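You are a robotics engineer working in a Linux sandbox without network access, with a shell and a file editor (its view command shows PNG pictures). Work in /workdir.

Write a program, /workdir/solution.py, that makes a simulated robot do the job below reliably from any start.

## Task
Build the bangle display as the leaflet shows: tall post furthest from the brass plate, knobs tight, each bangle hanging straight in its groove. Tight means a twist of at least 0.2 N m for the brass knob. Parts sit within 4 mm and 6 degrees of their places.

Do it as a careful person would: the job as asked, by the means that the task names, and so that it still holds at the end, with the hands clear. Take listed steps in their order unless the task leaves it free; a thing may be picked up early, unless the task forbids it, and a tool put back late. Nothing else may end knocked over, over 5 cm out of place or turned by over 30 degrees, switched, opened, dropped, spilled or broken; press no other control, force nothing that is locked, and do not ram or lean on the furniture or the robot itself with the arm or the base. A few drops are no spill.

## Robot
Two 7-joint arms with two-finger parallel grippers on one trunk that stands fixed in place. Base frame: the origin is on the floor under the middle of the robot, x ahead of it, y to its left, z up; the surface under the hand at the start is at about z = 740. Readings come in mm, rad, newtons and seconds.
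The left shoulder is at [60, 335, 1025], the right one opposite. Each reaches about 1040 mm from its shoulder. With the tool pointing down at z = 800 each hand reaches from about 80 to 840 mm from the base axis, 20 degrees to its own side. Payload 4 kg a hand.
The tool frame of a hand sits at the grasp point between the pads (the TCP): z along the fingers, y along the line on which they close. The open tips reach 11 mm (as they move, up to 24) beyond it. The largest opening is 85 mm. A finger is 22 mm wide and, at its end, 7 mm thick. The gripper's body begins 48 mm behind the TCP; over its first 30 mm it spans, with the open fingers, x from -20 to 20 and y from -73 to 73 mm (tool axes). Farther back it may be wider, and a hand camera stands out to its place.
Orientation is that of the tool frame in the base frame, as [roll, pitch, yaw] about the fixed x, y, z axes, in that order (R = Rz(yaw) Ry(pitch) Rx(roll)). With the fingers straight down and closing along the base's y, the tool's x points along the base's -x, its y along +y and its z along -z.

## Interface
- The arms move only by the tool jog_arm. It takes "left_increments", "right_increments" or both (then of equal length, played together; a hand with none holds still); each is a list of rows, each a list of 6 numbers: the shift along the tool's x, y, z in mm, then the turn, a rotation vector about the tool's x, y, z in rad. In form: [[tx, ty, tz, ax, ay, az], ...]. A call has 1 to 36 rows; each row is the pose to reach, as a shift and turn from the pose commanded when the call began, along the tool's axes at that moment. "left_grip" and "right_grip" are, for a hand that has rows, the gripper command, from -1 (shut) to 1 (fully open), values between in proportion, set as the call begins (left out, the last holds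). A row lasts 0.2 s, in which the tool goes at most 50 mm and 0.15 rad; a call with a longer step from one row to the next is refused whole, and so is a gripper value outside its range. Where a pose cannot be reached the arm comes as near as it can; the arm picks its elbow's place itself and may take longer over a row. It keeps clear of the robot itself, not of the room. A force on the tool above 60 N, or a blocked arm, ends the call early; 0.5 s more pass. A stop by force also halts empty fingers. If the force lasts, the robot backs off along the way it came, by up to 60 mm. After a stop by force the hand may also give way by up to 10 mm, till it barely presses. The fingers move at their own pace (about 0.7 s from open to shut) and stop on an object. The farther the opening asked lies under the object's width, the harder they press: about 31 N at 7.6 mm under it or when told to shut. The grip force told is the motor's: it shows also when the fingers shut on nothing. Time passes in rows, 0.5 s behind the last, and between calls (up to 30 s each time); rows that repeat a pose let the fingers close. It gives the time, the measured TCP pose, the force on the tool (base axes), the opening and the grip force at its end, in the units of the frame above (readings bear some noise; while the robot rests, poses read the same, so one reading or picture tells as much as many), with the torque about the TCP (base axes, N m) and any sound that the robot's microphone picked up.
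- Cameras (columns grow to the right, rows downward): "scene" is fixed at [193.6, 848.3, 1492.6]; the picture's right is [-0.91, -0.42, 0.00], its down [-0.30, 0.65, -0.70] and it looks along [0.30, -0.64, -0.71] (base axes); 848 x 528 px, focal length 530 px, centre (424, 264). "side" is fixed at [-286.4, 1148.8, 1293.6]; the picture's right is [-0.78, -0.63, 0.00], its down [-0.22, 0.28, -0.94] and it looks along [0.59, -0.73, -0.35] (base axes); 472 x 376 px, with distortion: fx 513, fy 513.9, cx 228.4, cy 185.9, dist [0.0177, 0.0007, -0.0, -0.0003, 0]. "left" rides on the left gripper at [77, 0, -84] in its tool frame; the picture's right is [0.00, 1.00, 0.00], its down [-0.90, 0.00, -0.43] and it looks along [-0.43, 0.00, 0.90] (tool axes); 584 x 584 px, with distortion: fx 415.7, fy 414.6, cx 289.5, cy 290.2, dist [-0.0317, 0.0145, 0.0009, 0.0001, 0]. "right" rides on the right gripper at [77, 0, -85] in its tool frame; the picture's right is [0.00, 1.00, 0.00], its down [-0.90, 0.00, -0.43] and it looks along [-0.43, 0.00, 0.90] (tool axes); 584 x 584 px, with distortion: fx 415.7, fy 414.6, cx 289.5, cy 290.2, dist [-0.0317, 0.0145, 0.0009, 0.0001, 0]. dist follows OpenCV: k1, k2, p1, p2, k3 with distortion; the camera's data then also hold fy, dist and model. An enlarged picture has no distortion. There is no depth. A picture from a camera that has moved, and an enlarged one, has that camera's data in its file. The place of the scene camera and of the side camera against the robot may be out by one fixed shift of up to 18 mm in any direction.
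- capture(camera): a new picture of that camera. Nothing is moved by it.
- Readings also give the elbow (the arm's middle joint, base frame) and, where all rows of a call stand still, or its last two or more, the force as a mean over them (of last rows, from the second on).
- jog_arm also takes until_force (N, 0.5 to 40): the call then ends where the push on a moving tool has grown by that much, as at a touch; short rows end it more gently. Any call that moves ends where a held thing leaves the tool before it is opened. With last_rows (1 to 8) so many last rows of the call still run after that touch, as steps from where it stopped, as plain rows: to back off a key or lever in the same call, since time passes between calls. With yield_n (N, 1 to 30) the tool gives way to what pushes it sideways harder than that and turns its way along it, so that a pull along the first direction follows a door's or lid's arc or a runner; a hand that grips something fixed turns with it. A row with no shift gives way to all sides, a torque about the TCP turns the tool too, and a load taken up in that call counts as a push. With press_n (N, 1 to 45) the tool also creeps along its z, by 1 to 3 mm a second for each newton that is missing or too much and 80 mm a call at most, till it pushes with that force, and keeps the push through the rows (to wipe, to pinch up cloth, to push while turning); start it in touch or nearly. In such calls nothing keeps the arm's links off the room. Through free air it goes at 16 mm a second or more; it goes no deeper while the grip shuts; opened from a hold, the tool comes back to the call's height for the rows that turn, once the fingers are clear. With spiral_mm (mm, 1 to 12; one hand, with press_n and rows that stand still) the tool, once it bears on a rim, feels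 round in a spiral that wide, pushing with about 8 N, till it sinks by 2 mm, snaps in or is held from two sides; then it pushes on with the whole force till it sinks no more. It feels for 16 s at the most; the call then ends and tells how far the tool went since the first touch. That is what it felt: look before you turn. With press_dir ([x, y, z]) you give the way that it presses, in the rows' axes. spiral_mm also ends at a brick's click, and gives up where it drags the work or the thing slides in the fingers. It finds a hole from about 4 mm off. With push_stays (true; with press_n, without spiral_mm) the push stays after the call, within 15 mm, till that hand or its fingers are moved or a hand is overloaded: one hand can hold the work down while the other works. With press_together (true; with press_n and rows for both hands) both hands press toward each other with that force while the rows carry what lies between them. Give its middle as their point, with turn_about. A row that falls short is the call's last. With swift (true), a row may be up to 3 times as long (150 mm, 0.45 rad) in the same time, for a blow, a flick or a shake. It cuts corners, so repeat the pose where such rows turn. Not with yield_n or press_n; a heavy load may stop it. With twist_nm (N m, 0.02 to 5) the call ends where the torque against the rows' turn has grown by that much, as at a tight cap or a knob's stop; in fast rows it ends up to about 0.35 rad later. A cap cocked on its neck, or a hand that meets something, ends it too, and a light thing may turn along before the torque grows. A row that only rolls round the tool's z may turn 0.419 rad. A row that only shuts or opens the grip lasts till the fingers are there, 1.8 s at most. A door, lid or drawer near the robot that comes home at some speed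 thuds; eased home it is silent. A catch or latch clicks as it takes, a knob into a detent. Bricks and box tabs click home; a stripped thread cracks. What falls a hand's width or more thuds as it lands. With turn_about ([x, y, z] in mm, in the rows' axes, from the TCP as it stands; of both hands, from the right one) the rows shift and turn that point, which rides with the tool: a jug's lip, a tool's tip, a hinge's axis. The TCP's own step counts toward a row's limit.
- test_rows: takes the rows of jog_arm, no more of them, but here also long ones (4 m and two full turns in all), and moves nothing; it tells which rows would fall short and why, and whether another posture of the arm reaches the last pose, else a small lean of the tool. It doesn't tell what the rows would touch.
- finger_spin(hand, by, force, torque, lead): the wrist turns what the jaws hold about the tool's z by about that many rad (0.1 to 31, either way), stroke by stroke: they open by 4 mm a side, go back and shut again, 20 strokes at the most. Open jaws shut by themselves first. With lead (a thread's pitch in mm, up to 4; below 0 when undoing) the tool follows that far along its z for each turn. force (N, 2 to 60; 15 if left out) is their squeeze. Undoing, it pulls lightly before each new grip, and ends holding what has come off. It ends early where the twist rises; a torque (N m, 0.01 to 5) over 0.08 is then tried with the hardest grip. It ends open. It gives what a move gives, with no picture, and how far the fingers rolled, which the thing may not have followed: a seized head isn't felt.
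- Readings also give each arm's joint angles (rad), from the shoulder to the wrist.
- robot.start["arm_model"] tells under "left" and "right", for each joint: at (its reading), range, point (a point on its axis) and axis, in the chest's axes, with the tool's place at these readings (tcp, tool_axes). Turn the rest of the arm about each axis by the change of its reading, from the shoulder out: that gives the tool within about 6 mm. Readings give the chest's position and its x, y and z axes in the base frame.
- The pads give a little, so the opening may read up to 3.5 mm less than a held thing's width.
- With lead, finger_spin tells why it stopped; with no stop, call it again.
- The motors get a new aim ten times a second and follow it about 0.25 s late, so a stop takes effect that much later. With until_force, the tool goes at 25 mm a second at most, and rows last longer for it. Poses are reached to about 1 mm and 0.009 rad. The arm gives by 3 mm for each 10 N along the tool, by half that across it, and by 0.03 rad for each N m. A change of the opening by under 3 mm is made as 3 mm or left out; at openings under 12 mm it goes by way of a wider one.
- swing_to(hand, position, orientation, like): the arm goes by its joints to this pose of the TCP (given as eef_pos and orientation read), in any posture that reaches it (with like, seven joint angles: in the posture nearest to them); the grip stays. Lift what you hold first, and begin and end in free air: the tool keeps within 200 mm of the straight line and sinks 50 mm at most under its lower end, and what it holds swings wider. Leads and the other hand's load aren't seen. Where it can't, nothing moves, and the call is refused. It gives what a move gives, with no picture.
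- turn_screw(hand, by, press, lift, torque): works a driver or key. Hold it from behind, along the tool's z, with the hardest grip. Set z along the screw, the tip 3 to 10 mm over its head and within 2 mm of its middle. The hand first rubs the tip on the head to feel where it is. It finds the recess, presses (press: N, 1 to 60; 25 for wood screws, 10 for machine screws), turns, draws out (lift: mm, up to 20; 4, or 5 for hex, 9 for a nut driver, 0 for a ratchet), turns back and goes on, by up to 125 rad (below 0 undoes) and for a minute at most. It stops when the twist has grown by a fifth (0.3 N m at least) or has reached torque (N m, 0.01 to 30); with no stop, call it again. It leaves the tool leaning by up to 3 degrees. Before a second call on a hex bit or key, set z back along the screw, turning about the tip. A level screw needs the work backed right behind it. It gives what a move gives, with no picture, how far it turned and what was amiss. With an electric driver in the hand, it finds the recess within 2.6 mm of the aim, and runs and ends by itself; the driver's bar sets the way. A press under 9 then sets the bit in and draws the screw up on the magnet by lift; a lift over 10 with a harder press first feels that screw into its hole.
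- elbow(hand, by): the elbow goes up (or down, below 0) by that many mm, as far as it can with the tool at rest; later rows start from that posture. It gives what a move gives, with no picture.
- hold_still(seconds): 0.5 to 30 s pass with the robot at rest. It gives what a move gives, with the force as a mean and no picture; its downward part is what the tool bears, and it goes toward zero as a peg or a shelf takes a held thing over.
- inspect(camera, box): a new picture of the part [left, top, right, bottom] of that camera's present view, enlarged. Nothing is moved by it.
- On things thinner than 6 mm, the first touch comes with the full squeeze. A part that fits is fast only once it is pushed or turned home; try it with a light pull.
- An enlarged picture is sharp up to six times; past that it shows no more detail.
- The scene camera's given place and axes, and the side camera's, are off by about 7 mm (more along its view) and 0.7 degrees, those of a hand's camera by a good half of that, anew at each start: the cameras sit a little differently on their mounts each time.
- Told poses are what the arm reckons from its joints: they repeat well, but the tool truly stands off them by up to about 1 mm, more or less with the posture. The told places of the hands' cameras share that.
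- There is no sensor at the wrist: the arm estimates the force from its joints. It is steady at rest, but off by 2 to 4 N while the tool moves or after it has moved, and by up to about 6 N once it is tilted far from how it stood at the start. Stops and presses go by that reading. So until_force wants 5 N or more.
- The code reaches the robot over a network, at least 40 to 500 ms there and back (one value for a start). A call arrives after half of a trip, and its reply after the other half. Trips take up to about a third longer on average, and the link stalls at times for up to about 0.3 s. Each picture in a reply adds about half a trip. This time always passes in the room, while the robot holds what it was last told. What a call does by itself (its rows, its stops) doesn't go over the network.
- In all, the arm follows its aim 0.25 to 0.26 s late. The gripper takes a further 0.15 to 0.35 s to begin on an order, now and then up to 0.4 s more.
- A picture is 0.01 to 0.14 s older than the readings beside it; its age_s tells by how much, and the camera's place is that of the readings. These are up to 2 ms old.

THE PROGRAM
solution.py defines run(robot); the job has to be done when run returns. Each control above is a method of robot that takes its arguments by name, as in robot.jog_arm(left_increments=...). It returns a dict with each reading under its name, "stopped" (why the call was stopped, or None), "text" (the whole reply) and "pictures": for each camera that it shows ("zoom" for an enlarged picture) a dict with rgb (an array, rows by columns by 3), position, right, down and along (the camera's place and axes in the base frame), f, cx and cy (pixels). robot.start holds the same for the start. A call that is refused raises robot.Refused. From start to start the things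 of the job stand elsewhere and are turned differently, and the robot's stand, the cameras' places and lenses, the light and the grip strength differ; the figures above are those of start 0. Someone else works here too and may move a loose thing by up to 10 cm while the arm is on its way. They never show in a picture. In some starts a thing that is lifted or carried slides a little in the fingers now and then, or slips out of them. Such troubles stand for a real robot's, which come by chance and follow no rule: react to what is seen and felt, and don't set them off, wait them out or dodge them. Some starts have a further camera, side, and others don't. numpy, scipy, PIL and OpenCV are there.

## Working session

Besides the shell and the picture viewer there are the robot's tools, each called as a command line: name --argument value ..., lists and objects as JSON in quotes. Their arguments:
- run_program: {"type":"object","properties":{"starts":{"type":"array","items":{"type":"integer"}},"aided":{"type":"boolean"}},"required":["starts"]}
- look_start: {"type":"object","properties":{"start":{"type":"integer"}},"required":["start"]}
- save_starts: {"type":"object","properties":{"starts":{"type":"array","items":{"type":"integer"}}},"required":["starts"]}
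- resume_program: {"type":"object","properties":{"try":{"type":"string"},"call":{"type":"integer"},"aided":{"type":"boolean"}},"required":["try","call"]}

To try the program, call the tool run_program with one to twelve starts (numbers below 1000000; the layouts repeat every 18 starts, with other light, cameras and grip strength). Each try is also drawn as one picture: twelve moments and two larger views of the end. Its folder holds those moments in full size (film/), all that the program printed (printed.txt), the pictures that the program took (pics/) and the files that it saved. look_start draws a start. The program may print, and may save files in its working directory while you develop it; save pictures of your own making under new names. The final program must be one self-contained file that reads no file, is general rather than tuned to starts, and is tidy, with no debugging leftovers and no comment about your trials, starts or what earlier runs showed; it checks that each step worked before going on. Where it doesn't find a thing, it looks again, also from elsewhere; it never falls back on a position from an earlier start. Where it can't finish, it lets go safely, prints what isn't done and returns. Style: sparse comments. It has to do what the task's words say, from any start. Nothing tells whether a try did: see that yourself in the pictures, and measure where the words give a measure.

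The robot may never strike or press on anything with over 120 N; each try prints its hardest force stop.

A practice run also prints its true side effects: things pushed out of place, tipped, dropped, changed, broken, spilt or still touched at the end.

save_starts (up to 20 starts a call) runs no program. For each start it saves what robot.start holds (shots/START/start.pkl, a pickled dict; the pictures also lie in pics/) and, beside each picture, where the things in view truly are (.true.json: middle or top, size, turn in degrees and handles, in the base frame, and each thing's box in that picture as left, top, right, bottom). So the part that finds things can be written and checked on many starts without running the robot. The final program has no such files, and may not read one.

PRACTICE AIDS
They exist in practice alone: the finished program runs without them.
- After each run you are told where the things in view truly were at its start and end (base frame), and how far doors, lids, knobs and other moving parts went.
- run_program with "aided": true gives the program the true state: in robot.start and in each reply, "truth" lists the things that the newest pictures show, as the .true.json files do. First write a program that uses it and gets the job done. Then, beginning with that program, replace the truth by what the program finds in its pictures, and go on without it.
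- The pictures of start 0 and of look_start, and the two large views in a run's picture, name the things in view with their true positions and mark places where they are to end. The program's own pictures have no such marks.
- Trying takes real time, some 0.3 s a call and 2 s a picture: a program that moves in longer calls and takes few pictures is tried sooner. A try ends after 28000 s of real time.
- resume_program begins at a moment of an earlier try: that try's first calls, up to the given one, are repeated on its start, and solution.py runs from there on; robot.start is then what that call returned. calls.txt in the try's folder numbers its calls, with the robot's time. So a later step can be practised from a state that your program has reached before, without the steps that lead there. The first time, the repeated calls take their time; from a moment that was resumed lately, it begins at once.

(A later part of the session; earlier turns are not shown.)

```bash
cd /workdir; sed -n 214,375p src/b_see.py
```

```text
# A way to hold a part: its pose in the tool frame, the jaws' width on it and their opening round it, how far they reach
# over it, how much short of that still holds, from how far it is looked at, and whether it can be fitted so.
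Grip = namedtuple('Grip', 'held width opening overlap spare standoff final')
LYING = frame(axes=rot(Y * rad(90)))


def best_of(fits):
    return max(fits, key=lambda fit: fit.quality, default=Fit(None, 0.0))


class Part:
    """What is known of a kind of part.

    hulls: what it hides. balls: the room it takes. marks: its materials. likes: turns that leave it as it is.
    rests: how it is supplied. strays: groups of ways in which it may come to lie. lays: how it is best put down.
    plain, faint: the least score of its marks, as supplied and astray. sure, seen: that of a fit, to find it and to confirm it.
    near, adrift, play: the doubts of its pose before it is taken, when astray, and on the display.
    slides, swings: how it may have moved in the fingers.
    """
    count, sure, seen, tolerance = 2, 0.45, 0.4, 5.0
    centre = np.zeros(3)
    variants = [np.eye(4)]
    slides, swings = range(-8, 25, 8), range(-24, 25, 12)

    @property
    def stray_marks(self):
        return self.marks

    def fit(self, views, guess, doubt, about=None):
        return fit_edges(views, self, guess, doubt, about)

    def spot(self, views, guess):
        """Fits it as it is supplied."""
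        return self.fit(views, guess, self.near)

    def examine(self, views, guess):
        """Fits it however it lies; the less of it is in sight, the less the fit counts."""
        middles = [guess @ frame(self.centre) @ turn for turn in self.variants]
        fit = best_of(self.fit(views, middle @ frame(-self.centre), self.adrift, middle) for middle in middles)
        shown = np.mean([view.sees(view.project(apply(fit.pose, self.balls[:, :3]))) for view in views])
        return Fit(fit.pose, fit.quality * ramp(shown, 0.1, 0.5))

    def locate(self, view, guess):
        return self.fit([view], guess, self.near, upright(guess))


class Post(Part):
    """Its frame is in the middle of its foot."""
    count, lift, cell, plain, faint, sure = 1, 60.0, 3.0, 0.3, 0.6, 0.58
    likes, variants = turns(Z, range(0, 360, 90)), turns(Z, (0, 30, 60))
    near, adrift, play = (4, 4, 1, 0.2, 0.2, 1.5), (4, 4, 4, 3, 3, 8), (0.5, 0.5, 3, 0.7, 0.7, 1.5)
    rests = attitudes([RACK_FLOOR])

    def __init__(self, tier):
        self.kind, self.length = f'{tier.name} post', tier.length
        length, neck = tier.length, tier.length + TENON_LENGTH
        top = neck + STUD_LENGTH
        self.centre = Z * 0.44 * top
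        self.stud = np.vstack([circle(2.9, neck + 2, 12), circle(2.9, top - 0.5, 12)])
        tenon = np.vstack([block(TENON_WIDTH, TENON_WIDTH, length, neck - 2), square(TENON_WIDTH - 2, neck)])
        self.hulls = [block(POST_WIDTH, POST_WIDTH, 0, length), tenon, self.stud]
        levels = np.arange(12, top, 12)
        self.balls = balls(grid([0], [0], levels), np.interp(levels, (length - 10, length, neck), (13, 10, 6)))
        levels = np.linspace(SOCKET_DEPTH + 5, length, 7)
        self.marks = [('wood', grid([0], [0], np.r_[levels, neck - 12]), 1.0),
                      ('wood', np.vstack([circle(24, z, 6) for z in levels[::2]]), -0.6),
                      ('wood', grid([0], [0], (top + 12, top + 24)), -0.2),
                      ('brass', grid([0], [0], (top - 5, top - 1)), 0.35)]
        middle = frame(-self.centre)
        fallen = attitudes(range(10, 71, 12), range(0, 360, 4), [tilt @ middle for tilt in turns(Y, range(74, 107, 8))])
        self.strays = [attitudes([z]) for z in (0, RACK_FLOOR, PLINTH[2])] + [fallen]
        self.lays = [frame(Z * POST_WIDTH / 2) @ LYING @ middle, np.eye(4)]
        self.grips = [Grip(frame((0, 0, length + 26), DOWN), TENON_WIDTH, 36.0, 44.0, 8.0, 66.0, True),
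                      Grip(taken(LYING @ frame(-Z * min(95, length - 28)), 45, 8), POST_WIDTH, 33.0, 32.0, 6.0, 70.0, True)]
        places = sorted(np.arange(20, length - 10, 25), key=lambda z: abs(z - self.centre[2]))
        self.grips += [Grip(taken(lying @ frame(-Z * z), lean, 8), POST_WIDTH, 33.0, 26.0, 6.0, 70.0, False)
                       for z in places for lean in (0, 20, -20, 40) for lying in turns(Y, (90, -90))]

    @property
    def stray_marks(self):
        return self.marks + [('edge', grid([0], (-10.5, 10.5), np.linspace(8, self.length - 5, 10)), 0.6)]

    def outline(self, view, pose):
        body = block(POST_WIDTH, POST_WIDTH, SOCKET_DEPTH - 0.5 if pose[2, 2] > 0.9 else 0, self.length)
        return np.vstack([silhouette(view, pose, [body, self.hulls[1]], [4, 1.5]), silhouette(view, pose, [self.stud], [1.5])])

    def spot(self, views, guess):
        return best_of(self.fit(views, guess @ turn, (3, 3, 0.5, 0.1, 0.1, 8)) for turn in self.variants)

    def in_hand(self, view, guess, doubt):
        return fit_edges([view], FreePost(self), guess, doubt * np.array([4, 0.6, 4, 0.4, 3, 1]), view.tool)


class FreePost:
    """A post with its foot in sight."""

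    def __init__(self, post):
        self.post = post

    def outline(self, view, pose):
        rows = silhouette(view, pose, self.post.hulls[:1], [1.2])
        rows = rows[((rows[:, 2] < 1) | (np.arange(len(rows)) % 3 == 0)) & (rows[:, 2] < self.post.length - 3)]
        return np.vstack([rows, silhouette(view, pose, [self.post.stud], [1])])


class Bar(Part):
    """Its frame is in the middle of the hub, x along the bar and z along the hole."""
    kind, lift, cell, plain, faint = 'bar', 60.0, 4.0, 1.4, 1.2
    likes = [flip @ turn for flip in turns(X, (0, 180)) for turn in turns(Z, (0, 180))]
    variants = turns(X, range(0, 180, 30))
    near, adrift, play = (4, 4, 3, 3, 1, 2), (4, 5, 5, 8, 3, 3), (1, 1, 3, 0.7, 0.7, 1.5)
    rests = attitudes([TRAY_TOP + BAR_RADIUS], range(0, 180, 4))
    strays = [attitudes(range(22, 71, 12), range(0, 180, 4), turns(Y, range(-18, 19, 9))),
              attitudes([tier.height + z for tier in TIERS for z in (0, 18, 36)], range(0, 180, 4))]
    lays = [frame(Z * HUB[2] / 2)] + [frame(Z * 26) @ turn for turn in turns(X, [34])]
    grips = [Grip(frame((0, 0, 12.5), DOWN), HUB[1], 52.0, 30.0, 17.0, 110.0, True),
             Grip(taken(turns(X, [90])[0], 0, 0, tip=23), HUB[2], 48.0, 22.0, 8.0, 110.0, False)]
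    profile = np.array([(HUB[0] / 2, BAR_RADIUS)]
                       + [step for g in GROOVES for step in ((g - 9, BAR_RADIUS), (g, GROOVE_RADIUS), (g + 9, BAR_RADIUS))]
                       + [(BAR_END - 3, BAR_RADIUS), (BAR_END, BAR_RADIUS - 3)])
    hub = block(*HUB[:2], -HUB[2] / 2, HUB[2] / 2)
    hulls = [hub] + [np.vstack([circle(BAR_RADIUS, x, 16) for x in ends])[:, ::-1]
                     for ends in ((HUB[0] / 2, BAR_END), (-HUB[0] / 2, -BAR_END))]
    balls = np.vstack([balls(grid(np.arange(-117, 118, 13), [0], [0]), 18.5), balls(block(22, 22, -9, 9), 11)])
    marks = [('wood', np.delete(grid((-14, 0, 14), (-14, 0, 14), [18]), 4, 0), 1.0),
             ('dark', grid([0], [0], [18]), 0.15),
             ('velvet', grid(np.r_[-120:-25:15, 30:125:15], (-7, 7), [10]), 1.0),
             ('velvet', grid(np.r_[-120:-25:30, 30:125:30], (-27, 27), [0]), -0.3),
             ('wood', grid((-34, 34), (-8, 8), [10]), -0.5)]

    def hub_top(self, pose):
        """The edges of the hub's upper face, with the hole unless the bar lies on its side."""
        if abs(pose[2, 2]) < abs(pose[2, 1]):
            return along_path((square(2, 1) * (HUB[0], HUB[2], np.sign(pose[2, 1]) * HUB[1]) / 2)[:, (0, 2, 1)], 2)
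        z = np.sign(pose[2, 2]) * HUB[2] / 2
        return np.vstack([along_path(square(HUB[0], z), 2), along_path(square(TENON_WIDTH + 0.7, z), 1.5)])

    def outline(self, view, pose):
        eye = apply(inverse(pose), view.eye)
        facing, distance = np.arctan2(eye[2], eye[1]), np.hypot(eye[1], eye[2])
        xs = np.arange(HUB[0] / 2 + 4.5, BAR_END - 4, 2.0)
        radii = np.interp(xs, *self.profile.T)
        slopes = (np.interp(xs + 0.1, *self.profile.T) - radii) / 0.1
        rows = []
        for side in (-1, 1):
            spread = np.arccos(np.clip((radii + slopes * (side * eye[0] - xs)) / distance, -1, 1))
            for turn in (facing - spread, facing + spread):
                out = np.c_[np.zeros(len(xs)), np.cos(turn), np.sin(turn)]
                points = side * xs[:, None] * X + radii[:, None] * out
                rows.append(np.hstack([points, unit(side * X + slopes[:, None] * out)])[abs(side * eye[0] - xs) < 1.4 * distance])
            cap = np.vstack([circle(r, side * x) for x, r in self.profile[-3:]])[:, ::-1]
            end = silhouette(view, pose, [cap], [2])
            rows.append(end[side * end[:, 0] > BAR_END - 3.5])
        rows = np.vstack(rows)
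        rows = rows[view.without(pose, [self.hub]).sees(view.project(apply(pose, rows[:, :3])))]
        return np.vstack([rows, self.hub_top(pose)])

    def in_hand(self, view, guess, doubt):
        return self.fit([view], guess, doubt * np.array([3, 0.3, 2, 0.3, 2.5, 0.3]), view.tool)
```

```bash
cd /workdir; cat src/c_arm.py
```

```text
# ---------------------------------------------------------------- the arm

class Trouble(Exception):
    """A step that did not work out."""


class Refusal(Trouble):
    """A call that the robot would not carry out."""


def backed(tool, distance):
    return tool @ frame((0, 0, -distance))


def levelled(tool):
    """The pose without a slight sideways lean, so that both fingers are equally low."""
    lean, pads = np.arctan2(tool[2, 1], -tool[2, 2]), frame(15 * Z)
    return tool @ pads @ frame(axes=rot(X * lean)) @ inverse(pads) if abs(lean) < rad(20) else tool


def hand_balls(opening):
    tip = np.interp(opening, (29, 51, 85), (24, 21, 11))
    gap = opening / 2
    finger = np.vstack([balls(grid((-7, 0, 7), [gap + 4], [tip - 4]), 4), balls(grid((-5, 5), [gap + 6.5], tip - np.r_[13, 24, 35]), 7),
                        [(0, gap + 19, tip - 50, 14), (0, gap / 2 + 40, -50, 14), (0, 55, -72, 16)]])
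    body = [(-12, 0, -56, 9), (12, 0, -56, 9), (0, 0, -72, 25), (0, 0, -105, 40), (0, 0, -150, 45), (0, 0, -200, 46),
            (0, 0, -250, 46), (0, 0, -300, 50), (84, 0, -104, 21), (56, 0, -112, 20), (-44, 0, -106, 22),
            (58, -25, -160, 27), (58, 25, -160, 27)]
    return np.vstack([finger, finger * (1, -1, 1, 1), body])


def posture(start, hand, angles):
    """The tool's pose and the joints' places at these joint angles."""
    model = start['arm_model'][hand]
    link = frame(start['chest position'], np.array(start['chest axes']).T)
    places = []
    for point, axis, home, value in zip(np.array(model['point']), np.array(model['axis']), model['at'], angles):
        places.append(apply(link, point))
        turn = rot(unit(axis) * (value - home))
        link = link @ frame(point - turn @ point, turn)
    return link @ frame(model['tcp'], np.array(model['tool_axes']).T), places


class Arm:
    """The left arm. `aim` follows the commanded pose, since the rows of a move count from it."""

    def __init__(self, robot):
        self.robot = robot
        self.state = dict(robot.start)
        self.aim = self.pose
        self.mount = np.zeros(6)
        self.holding = None
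        self.stalled = False
        tool, joints = posture(robot.start, 'left', np.zeros(7))
        self.shoulder = joints[1]
        self.links = np.linalg.norm(np.diff([joints[1], joints[3], joints[5], tool[:3, 3]], axis=0), axis=1)

    @property
    def pose(self):
        return frame(self.state['left_eef_pos'], Rotation.from_euler('xyz', self.state['left_orientation']).as_matrix())

    @property
    def opening(self):
        return self.state['left_opening']

    def call(self, control, **arguments):
        try:
            reply = getattr(self.robot, control)(**arguments)
        except self.robot.Refused as refusal:
            raise Refusal(f'{control} was refused: {refusal}')
        self.state.update(reply)
        if reply.get('stopped'):
            self.aim = self.pose
        if self.holding and self.opening < self.holding - 5:
            self.holding = None
            raise Trouble('it slipped out of the fingers')
        return reply

    def elbow_for(self, tool, spare=10):
        """Where the elbow is at its highest for this pose, or None if the pose is out of reach."""
        upper, fore, hand = self.links
        wrist = apply(tool, (0, 0, -hand))
        span = np.linalg.norm(wrist - self.shoulder)
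        if not 260 + spare < span < upper + fore - spare:
            return None
        out = (wrist - self.shoulder) / span
        along = (upper ** 2 - fore ** 2 + span ** 2) / (2 * span)
        elbow = self.shoulder + along * out + np.sqrt(upper ** 2 - along ** 2) * unit(Z - out[2] * out)
        return elbow if angle(wrist - elbow, tool[:3, 2]) < 116 - spare / 3 else None

    def ease(self, tool):
        """By how many degrees the wrist is from straight and the upper arm from upright, where the joints wind up."""
        elbow, wrist = self.elbow_for(tool), apply(tool, (0, 0, -self.links[2]))
        forward = unit((wrist - self.shoulder) * (1, 1, 0))
        return min(angle(wrist - elbow, tool[:3, 2]), 110 - angle(elbow - self.shoulder, forward))

    def split(self, tool):
        """The wrist's roll, counted from its stop, the yaw that it gives, and the lean that is left."""
        _, _, z, w = Rotation.from_matrix(tool[:3, :3] @ DOWN).as_quat()
        bearing = heading(tool[:3, 3] - self.shoulder)
        roll = (np.degrees(2 * np.arctan2(z, w)) - bearing) % 360
        return roll, bearing + roll, rotvec(rot(-Z * rad(bearing + roll)) @ tool[:3, :3] @ DOWN)

    def reaches(self, *tools):
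        for tool in tools:
            sideways = abs(90 - angle(tool[:3, 2], np.cross(Z, tool[:3, 3] - self.shoulder)))
            if self.elbow_for(tool) is None or abs(self.split(tool)[0] - 180) > 162 - 0.8 * sideways:
                return False
        return True

    def within_reach(self, tool):
        """The pose with the wrist leaned as far as is needed to bring it into reach."""
        axis = unit(np.cross(Z, tool[:3, 3] - self.shoulder))
        for lean in sorted(range(-45, 46, 3), key=abs):
            leaned = frame(tool[:3, 3], rot(axis * rad(lean)) @ tool[:3, :3])
            if self.elbow_for(leaned, 20 if lean else 10) is not None:
                return leaned
        return tool

    def line(self, start, goal, pace, turn=0.13):
        """Poses on the straight way, eased at both ends; the wrist never rolls through its stop."""
        (_, yaw, lean), (_, last_yaw, last_lean) = self.split(start), self.split(goal)
        count = np.ceil(max(apart(start, goal) / pace, (rad(abs(last_yaw - yaw)) + np.linalg.norm(last_lean - lean)) / turn, 1))
        shares = np.arange(1, count + 1) / count if count < 3 or pace < 10 else np.r_[np.arange(0.5, count), count] / count
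        return [frame(start[:3, 3] + t * (goal[:3, 3] - start[:3, 3]),
                      rot(Z * rad(yaw + t * (last_yaw - yaw))) @ rot(lean + t * (last_lean - lean)) @ DOWN) for t in shares]

    def move(self, *goals, pace=45.0, **options):
        """Straight moves from goal to goal; tells why they were stopped, if they were."""
        path = []
        for start, goal in zip((self.aim,) + goals, goals):
            path += self.line(start, goal, pace) + [goal] * (not options)
        while path:
            rows = []
            while path and len(rows) < 36 and (not rows or np.linalg.norm(rows[-1][3:]) < 2.6):
                last = path.pop(0)
                step = inverse(self.aim) @ last
                rows.append(np.r_[step[:3, 3], rotvec(step[:3, :3])].tolist())
            self.aim = last
            stopped = self.call('jog_arm', left_increments=rows, **options).get('stopped')
            if stopped:
                return stopped
        return None

    def travel(self, *goals, **options):
        """A move through free air, which has to arrive."""
        for _ in range(2):
            stopped = self.move(*goals, **options)
            if self.give_way() or stopped:
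                raise Trouble(f'the arm was stopped: {stopped or "it touches something"}')
            off = inverse(self.aim) @ self.pose
            if np.linalg.norm(off[:3, 3]) < 2 and np.linalg.norm(rotvec(off[:3, :3])) < 0.015:
                return
            self.aim, goals = self.pose, goals[-1:]
        if apart(self.pose, goals[-1]) > 8 or turned(self.pose, goals[-1]) > 8:
            self.stalled = True
            raise Trouble('the arm fell short of its goal')

    def give_way(self):
        """Backs away from whatever pushes on the hand; tells whether anything did."""
        for turn in range(4):
            push = np.array(self.state['left_contact_force'])
            if np.linalg.norm(push) < 11:
                break
            self.aim = self.pose
            self.move(shifted(self.aim, 4 * unit(push)))
        return turn > 0

    def align(self, goal, point=(0, 0, 0), within=0.5):
        """Brings a point that rides with the tool to where this pose would have it."""
        for _ in range(4):
            error = apply(goal, point) - apply(self.pose, point)
            if np.linalg.norm(error * (1, 1, 0.4)) < within:
                return
            self.move(shifted(self.aim, error))

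    def feel(self, goal, pace=5.0, force=7):
        """A slow move that ends at a touch; tells whether there was one."""
        return bool(self.move(goal, pace=pace, until_force=force))

    def rest(self, rows=2, **options):
        return self.call('jog_arm', left_increments=[[0.0] * 6] * rows, **options)

    def press(self, force, **options):
        self.rest(4, press_n=force, press_dir=(-self.aim[2, :3]).tolist(), **options)
        self.aim = self.pose

    def roll(self, by, sink=0.0):
        count = int(np.ceil(abs(by) / 0.41))
        rows = [[0, 0, sink * k / count, 0, 0, by * k / count] for k in range(1, count + 1)]
        self.aim = self.aim @ frame((0, 0, sink), rot(Z * by))
        return self.call('jog_arm', left_increments=rows).get('stopped')

    def grip(self, opening):
        self.holding = None
        self.rest(1, left_grip=opening / 42.5 - 1)

    def raise_elbow(self):
        best = self.elbow_for(self.pose)
        if best is not None and best[2] - self.state['left_elbow'][2] > 40:
            self.call('elbow', hand='left', by=float(best[2] - self.state['left_elbow'][2]))

    def swing(self, hand, angles):
        tool = posture(self.robot.start, hand, angles)[0]
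        self.call('swing_to', hand=hand, position=tool[:3, 3].tolist(), like=[float(value) for value in angles],
                  orientation=Rotation.from_matrix(tool[:3, :3]).as_euler('xyz').tolist())

    def wound_up(self):
        return self.stalled or max(abs(self.state['left_joint angles'][joint]) for joint in (0, 2, 4)) > 2.1

    def unwind(self, is_free):
        """Swings in stages to a posture with the elbow up and the forearm untwisted, if the tool's way is free."""
        self.stalled = False
        easy = [-rad(heading(self.pose[:3, 3] - self.shoulder)), 0.15, 0, 1.3, 0, 1.69, 0]
        way = np.linspace(self.state['left_joint angles'], easy, 13)
        if is_free([posture(self.robot.start, 'left', angles)[0] for angles in way]):
            with suppress(Refusal):
                for angles in way[3::3]:
                    self.swing('left', angles)
                    self.aim = self.pose

    def look(self):
        picture = self.call('capture', camera='left')['pictures']['left']
        return View(picture, self.pose, self.opening, self.mount)

    def zoom(self, view, points):
        """An enlarged picture round these points of the present view."""
        pixels = view.project(points)
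        size = np.array(view.mask.shape[::-1])
        half = np.clip(np.ptp(pixels, axis=0).max() / 2 + 12, size.min() / 12, size.min() / 2)
        middle = np.clip((pixels.min(0) + pixels.max(0)) / 2, half, size - half)
        box = np.r_[middle - half, middle + half].round().astype(int).tolist()
        return View(self.call('inspect', camera='left', box=box)['pictures']['zoom'], self.pose, self.opening, self.mount)

    def park_other(self):
        """Folds the right arm up, out of the way."""
        self.swing('right', [0.0, -0.6, 0.0, 1.2, 0.0, 1.5, self.state['right_joint angles'][6]])
```

```bash
cd /workdir; cat src/d_job.py
```

```text
# ---------------------------------------------------------------- getting about

HIGH_Z = TABLE_Z + 280
LOW_Z = TABLE_Z + 95
STEEPEST = 58.0
WIDE = 85.0
LEAFLET_X = 580.0
NOTHING = np.zeros((0, 4))


class Thing:
    """A part and where it is believed to be.

    slot: its place on the display, once it is there. stray: whether it lies otherwise than it was supplied.
    """

    def __init__(self, part, pose, stray=False):
        self.part, self.pose, self.stray, self.slot = part, pose, stray, None

    @property
    def middle(self):
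        return apply(self.pose, self.part.centre)


def viewpoint(target, distance, yaw, lean):
    """The tool's pose at which the camera looks straight at a point."""
    tool = facing(yaw, lean)
    along = np.array([-np.sin(rad(CAMERA_PITCH)), 0, np.cos(rad(CAMERA_PITCH))])
    return shifted(tool, np.asarray(target) - apply(tool, CAMERA_AT + distance * along))


def carried(pose, spheres):
    return np.c_[apply(pose, spheres[:, :3]), spheres[:, 3]]


class Workspace:
    """The things on the table, and the hand's ways among them."""

    def __init__(self, robot):
        self.arm = Arm(robot)
        self.plinth, self.shifty = frame(), False
        self.things = []
        self.load = self.grip = None
        self.balked = []

    @property
    def held(self):
        return self.grip.held

    def at(self, *slot):
        return next((thing for thing in self.things if thing.slot == slot), None)

    def loose(self, part):
        return [thing for thing in self.things if thing.part is part and not thing.slot and thing is not self.load]

    def missing(self, part):
        return part.count - sum(thing.part is part for thing in self.things)

    def floor(self):
        """The height that the hand keeps over whatever may stand about unknown."""
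        if any(map(self.missing, POSTS.values())):
            return HIGH_Z
        tops = [carried(thing.pose, thing.part.balls)[:, 2].max() + 25 for thing in self.things if thing.slot and self.shifty]
        return max([LOW_Z] + tops)

    def gaps(self, tools, skip=(), opening=None, load=None):
        """At each pose, the least gap from the hand and its load to other things, and their lowest point."""
        if load is None:
            load = carried(self.held, self.load.part.balls) if self.load else NOTHING
        mine = np.vstack([hand_balls(self.arm.opening if opening is None else opening), load])
        others = np.vstack([carried(thing.pose, thing.part.balls) for thing in self.things
                            if thing is not self.load and thing not in skip] + [carried(self.plinth, Plinth.balls)])
        rows = []
        for tool in tools:
            centres = apply(tool, mine[:, :3])
            rows.append(((cdist(centres, others[:, :3]) - mine[:, 3:] - others[:, 3]).min(), (centres[:, 2] - mine[:, 3]).min()))
        return np.array(rows).T

    def is_free(self, tools):
        gap, lowest = self.gaps(tools, opening=WIDE)
        return gap.min() > 25 and lowest.min() > max(self.floor(), TABLE_Z + 120)

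    def route(self, goal):
        """The shortest way to a pose that keeps clear of things: straight, or out, up, across, down and in."""
        arm = self.arm
        start, floor = arm.aim, self.floor()
        end_gaps, end_heights = self.gaps([start, goal])
        tightest = min(4, end_gaps.min() - 2)
        legs = {}

        def toll(a, b):
            key = a.tobytes() + b.tobytes()
            if key not in legs:
                path = arm.line(a, b, 14, 0.1)
                gap, lowest = self.gaps(path)
                near = cdist([tool[:2, 3] for tool in path], [start[:2, 3], goal[:2, 3]]) < 20
                under = np.where(near, np.minimum(end_heights, floor), floor).min(1) - lowest
                legs[key] = np.inf
                if gap.min() > tightest and under.max() < 5:
                    legs[key] = ((np.maximum(25 - gap, 0) ** 2 + np.maximum(under + 15, 0) ** 2 * ~near.any(1)).sum()
                                 + 5000 * sum(not arm.reaches(tool) for tool in path[::-3]))
            return legs[key]

        def outward(tool):
            away = unit((tool[:3, 3] - self.plinth[:3, 3]) * (1, 1, 0))
            return [tool] + [shifted(tool, away * by) for by in (30, 70)]

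        low, high = sorted((start[2, 3], goal[2, 3]))
        routes = [[start, goal]]
        for z in np.r_[low, np.arange(high, max(high + 1, HIGH_Z + 260), 20)]:
            ups, downs = ([(end, arm.within_reach(at_height(end, z))) for end in outward(tool)] for tool in (start, goal))
            routes += [[start, *up, goal] for up in ups] + [[start, *down[::-1], goal] for down in downs]
            routes += [[start, *up, *down[::-1], goal] for up in ups for down in downs]
        routes = [[(a, b) for a, b in zip(stops, stops[1:]) if abs(a - b).max() > 0.01] for stops in routes]
        best, least = None, np.inf
        for length, index in sorted((sum(apart(a, b) + 30 for a, b in route), index) for index, route in enumerate(routes)):
            cost = length
            for a, b in routes[index]:
                if cost < least:
                    cost += toll(a, b)
            if cost < least:
                best, least = [b for _, b in routes[index]] or [goal], cost
        if best is None:
            raise Trouble('there is no clear way for the hand')
        return best

    def go(self, goal, opening=None):
        arm = self.arm
        if arm.wound_up():
            self.rise(HIGH_Z + 120)
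            arm.unwind(self.is_free)
        if opening and opening < arm.opening - 3:
            arm.grip(opening)
        arm.travel(*self.route(goal))
        arm.raise_elbow()
        if opening and opening > arm.opening + 3:
            arm.grip(opening)

    def rise(self, height=HIGH_Z + 50):
        arm = self.arm
        if arm.pose[2, 3] < height - 5:
            arm.travel(*self.route(arm.within_reach(at_height(arm.pose, height))))

    def overlook(self, target, distance, yaw, lean):
        """A picture of a place from the pose nearest to the one asked for that is free and in easy reach."""
        for turn, tilt, farther in sorted(grid((0, -20, 20, -45, 45, -90, 90), range(-30, 31, 10), range(-60, 241, 30)),
                                          key=lambda c: abs(c) @ (0.5, 1, 0.3) - 0.01 * c[2]):
            tool = viewpoint(target, distance + farther, yaw + turn, lean + tilt)
            if self.arm.reaches(tool) and self.arm.ease(tool) > 18 and self.is_free([tool]):
                self.go(tool, None if self.load else WIDE)
                return self.arm.look()
        raise Trouble('the place cannot be looked at')

    def hand_for(self, thing, pose, grip, wish, ways=(), skip=()):
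        """Of the tool poses that have a part at this pose, the one that has room and is turned least from `wish`, with its cost.

        `ways` are further shifts from it, in the base frame, at which the hand has to fit as well.
        """
        arm = self.arm
        ground = carried(pose, thing.part.balls)
        ground = (ground[:, 2] - ground[:, 3]).min()
        least, best = np.inf, None
        for tool in (pose @ like @ inverse(grip.held) for like in thing.part.likes):
            if angle(tool[:3, 2], -Z) > STEEPEST or backed(tool, 300)[0, 3] > max(LEAFLET_X, tool[0, 3] + 130):
                continue
            cost = turned(wish, tool) + sum(200 * ramp(turned(tool, other), 80, 0) for other in self.balked if apart(tool, other) < 30)
            tools = [tool, backed(tool, grip.overlap + 6)] + [shifted(tool, by) for by in ways]
            if cost < least and arm.reaches(*tools):
                column = [shifted(tools[-1], Z * up) for up in range(20, 160, 20)]
                gaps, lowest = self.gaps(tools + column, (thing, *skip), grip.opening, NOTHING)
                gap = gaps[:len(tools)].min()
                cost += 15 * max(10 - gap, 0) + 3 * np.clip(20 - gaps.min(), 0, 30) + 3 * max(30 - min(map(arm.ease, tools)), 0)
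                if gap > -3 and lowest[0] > ground - 3 and cost < least:
                    least, best = cost, tool
        return least, best


# ---------------------------------------------------------------- keeping track of things

class Lookout(Workspace):
    """Finds the parts, and finds them again when they have been moved or dropped."""

    def __init__(self, robot):
        super().__init__(robot)
        self.whereabouts, self.astray, self.losses = {}, [], Counter()

    def places(self, first):
        """Where to look for a loose part: where it is expected, then round that, then all over the table."""
        table = grid((380, 600), (520, 280, 40, -200), [TABLE_Z])
        return [np.r_[first[:2], TABLE_Z]] + sorted(table, key=lambda place: np.linalg.norm(place[:2] - first[:2]))

    def without(self, view, things=()):
        """The picture without what these things and the hand's load cover."""
        for thing in things:
            view = view.without(thing.pose, thing.part.hulls, 3 if thing.slot else 6)
        return view.without(view.tool @ self.held, self.load.part.hulls) if self.load else view

    def without_display(self, view, but=()):
        return self.without(view, [thing for thing in self.things if thing.slot and thing not in but])

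    def find_plinth(self, place, reach):
        view = self.overlook(place, 500, heading(place - self.arm.shoulder) + 35, -5)
        return view, search([view], Plinth.marks, Plinth.rests, place, reach, 5, 1)[0]

    def survey(self):
        """Finds the plinth and its plate, learns how the camera sits on the hand, and finds the parts beside it."""
        arm = self.arm
        arm.travel(at_height(arm.pose, max(arm.pose[2, 3], HIGH_Z + 50)))
        for y in (150, -50, 350):
            view, found = self.find_plinth(np.array([480, y, TABLE_Z]), 300)
            if found.quality > 0.85:
                break
        else:
            raise Trouble('the plinth is not in sight')
        middle = found.pose[:3, 3]
        views = [view] + [self.overlook(middle, 370, yaw, lean) for yaw, lean in ((30, -10), (190, 15), (100, 0))]
        plinth = fit_edges([view], Plinth(), found.pose, (6, 6, 6, 0.1, 0.1, 3)).pose
        mount, fit = calibrate(views, at_height(upright(plinth), middle[2]))
        if fit.quality < 0.55:
            raise Trouble('the pictures of the plinth do not agree')
        arm.mount = mount
        for view in views:
            view.remount(mount)
        self.plinth = self.face_plate(views, fit.pose)
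        self.find_supply(views)

    def face_plate(self, views, plinth):
        """Turns the plinth's frame so that the brass plate is at -y."""
        sides = [plinth @ turn for turn in turns(Z, (0, 180))]
        for _ in range(2):
            for side in sides:
                if max(plate_shows(view, side) for view in views) > 0.1:
                    return side
            sides.sort(key=lambda side: -side[0, 1])
            views = [self.overlook(apply(side, (0, -PLINTH[1] / 2, -15)), 380, heading(side[:3, 1]), -15) for side in sides]
        raise Trouble('the brass plate is not in sight')

    def find_supply(self, views):
        """The tall post is looked for first, since it could pass for the short one."""
        posts = [POSTS[tier] for tier in TIERS[::-1]]
        for place in self.places(self.plinth[:3, 3] + (-40, 240, 0)):
            views = views[-4:] + [self.overlook(place + 60 * Z, 430, yaw, 10) for yaw in (80, 150)]
            for post in posts:
                self.note(views, post, place)
            if not any(map(self.missing, posts)):
                break
        else:
            raise Trouble('a post is not in sight')
        rack = np.mean([self.loose(post)[0].middle for post in posts], axis=0)
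        for part in (BAR, KNOB):
            self.whereabouts[part] = rack
            self.note(views[-2:-1], part, rack)
        self.whereabouts.update({ring: self.plinth[:3, 3] + (-30, -300, 0) for ring in RINGS.values()})

    def note(self, views, part, around, add=True):
        """Enters the parts of one kind that the pictures show round a place as they are supplied."""
        seen = [self.without_display(view) for view in views]
        if isinstance(part, Post):
            others = [thing for post in POSTS.values() if post is not part for thing in self.loose(post)]
            seen = [self.without(view, others).without(self.plinth, Plinth.hulls) for view in seen]
        guesses = search(seen, part.marks, part.rests, around, 260, part.cell)
        fits = sorted((part.spot(seen, guess.pose) for guess in guesses if guess.quality > part.plain), key=lambda fit: -fit.quality)
        known, kept = self.loose(part), []
        found = [Thing(part, fit.pose) for fit in fits if fit.quality > part.sure]
        for thing in [thing for thing in known if thing.stray] + found + known:
            if len(kept) < len(known) + add * self.missing(part) and all(np.linalg.norm(thing.middle - k.middle) > 22 for k in kept):
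                kept.append(thing)
        self.things = [thing for thing in self.things if thing not in known] + kept

    def without_known(self, view):
        return self.without(view, [thing for thing in self.things if thing is not self.load])

    def hunt(self, views, part, around):
        """Enters a missing part however it lies; the likeliest places in the pictures are looked at closely."""
        seen = [self.without_known(view) for view in views]
        guesses = [guess for poses in part.strays for guess in search(seen, part.stray_marks, poses, around, 220, part.cell)]
        fits = sorted((part.examine(seen, guess.pose) for guess in guesses if guess.quality > part.faint), key=lambda fit: -fit.quality)
        tried = []
        for fit in fits:
            middle = apply(fit.pose, part.centre)
            if self.missing(part) and len(tried) < 3 and fit.quality > part.seen and all(np.linalg.norm(middle - t) > 22 for t in tried):
                tried.append(middle)
                fit = self.study(part, fit.pose)
                if fit.quality > part.sure:
                    self.things.append(Thing(part, fit.pose, stray=True))

    def study(self, part, guess):
        """Fits a part to enlarged pictures from three sides."""
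        middle, views = apply(guess, part.centre), []
        size = np.linalg.norm(np.vstack(part.hulls) - part.centre, axis=1).max()
        for roll in (60, 180, 300):
            view = self.overlook(middle, 230 + size, heading(middle - self.arm.shoulder) + roll, 5)
            views.append(self.without_known(self.arm.zoom(view, middle + circle(60 + size, 0))))
        return part.examine(views, guess)

    def scan_box(self, place):
        """Enters the bangles that stand in their box, from a picture that has it in its middle."""
        for _ in range(2):
            view = self.overlook(place, 380, 180, 30)
            for ring in RINGS.values():
                self.note([view], ring, place)
            boxed = [thing.middle for ring in RINGS.values() for thing in self.loose(ring) if not thing.stray]
            if not boxed or np.linalg.norm((np.median(boxed, axis=0) - place)[:2]) < 110:
                return
            place = np.r_[np.median(boxed, axis=0)[:2], TABLE_Z]

    def rummage(self, part, place):
        """Looks for a missing part round a place, and brings its neighbours up to date."""
        place, missing = np.r_[place[:2], TABLE_Z], self.missing(part)
        self.rise()
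        if isinstance(part, Ring):
            self.scan_box(place)
            if self.missing(part) < missing and self.losses[part] < 2:
                return
        views = [self.overlook(place + 30 * Z, 400, yaw, 5) for yaw in (200, 90)]
        posts = [POSTS[tier] for tier in TIERS[::-1]]
        for kind in posts + [BAR, KNOB]:
            if any(np.linalg.norm((thing.middle - place)[:2]) < 220 and not thing.stray for thing in self.loose(kind)):
                self.note(views, kind, place, add=False)
        for kind in posts + [part] * (part not in posts):
            if self.missing(kind):
                self.hunt(views, kind, place)

    def find(self, part):
        """The loose parts of this kind; they are looked for if none is known."""
        for place in [] if self.loose(part) else self.places(self.whereabouts[part]):
            self.rummage(part, place)
            if self.loose(part):
                break
        if not self.loose(part):
            raise Trouble(f'no {part.kind} is in sight')
        return self.loose(part)

    def lose(self, thing):
        """Strikes a thing from the list; it will be looked for where it was last."""
        self.things.remove(thing)
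        self.whereabouts[thing.part] = thing.middle
        self.astray.append(thing.part)
        self.losses[thing.part] += 1

    def relocate(self):
        """Finds the plinth anew, and takes what stands on it to have gone along."""
        self.shifty = True
        self.rise()
        view, found = self.find_plinth(self.plinth[:3, 3], 130)
        views = [view, self.overlook(found.pose[:3, 3], 450, 170, 10)]
        fit = fit_edges(views, Plinth(), found.pose, (4, 4, 0.3, 0.01, 0.01, 2))
        self.shifty = False
        if fit.quality > 0.5:
            plinth = min((fit.pose @ turn for turn in turns(Z, (0, 180))), key=lambda pose: turned(pose, self.plinth))
            if apart(plinth, self.plinth) > 2 or turned(plinth, self.plinth) > 1:
                for thing in self.things:
                    if thing.slot:
                        thing.pose = plinth @ inverse(self.plinth) @ thing.pose
                self.plinth = plinth
```

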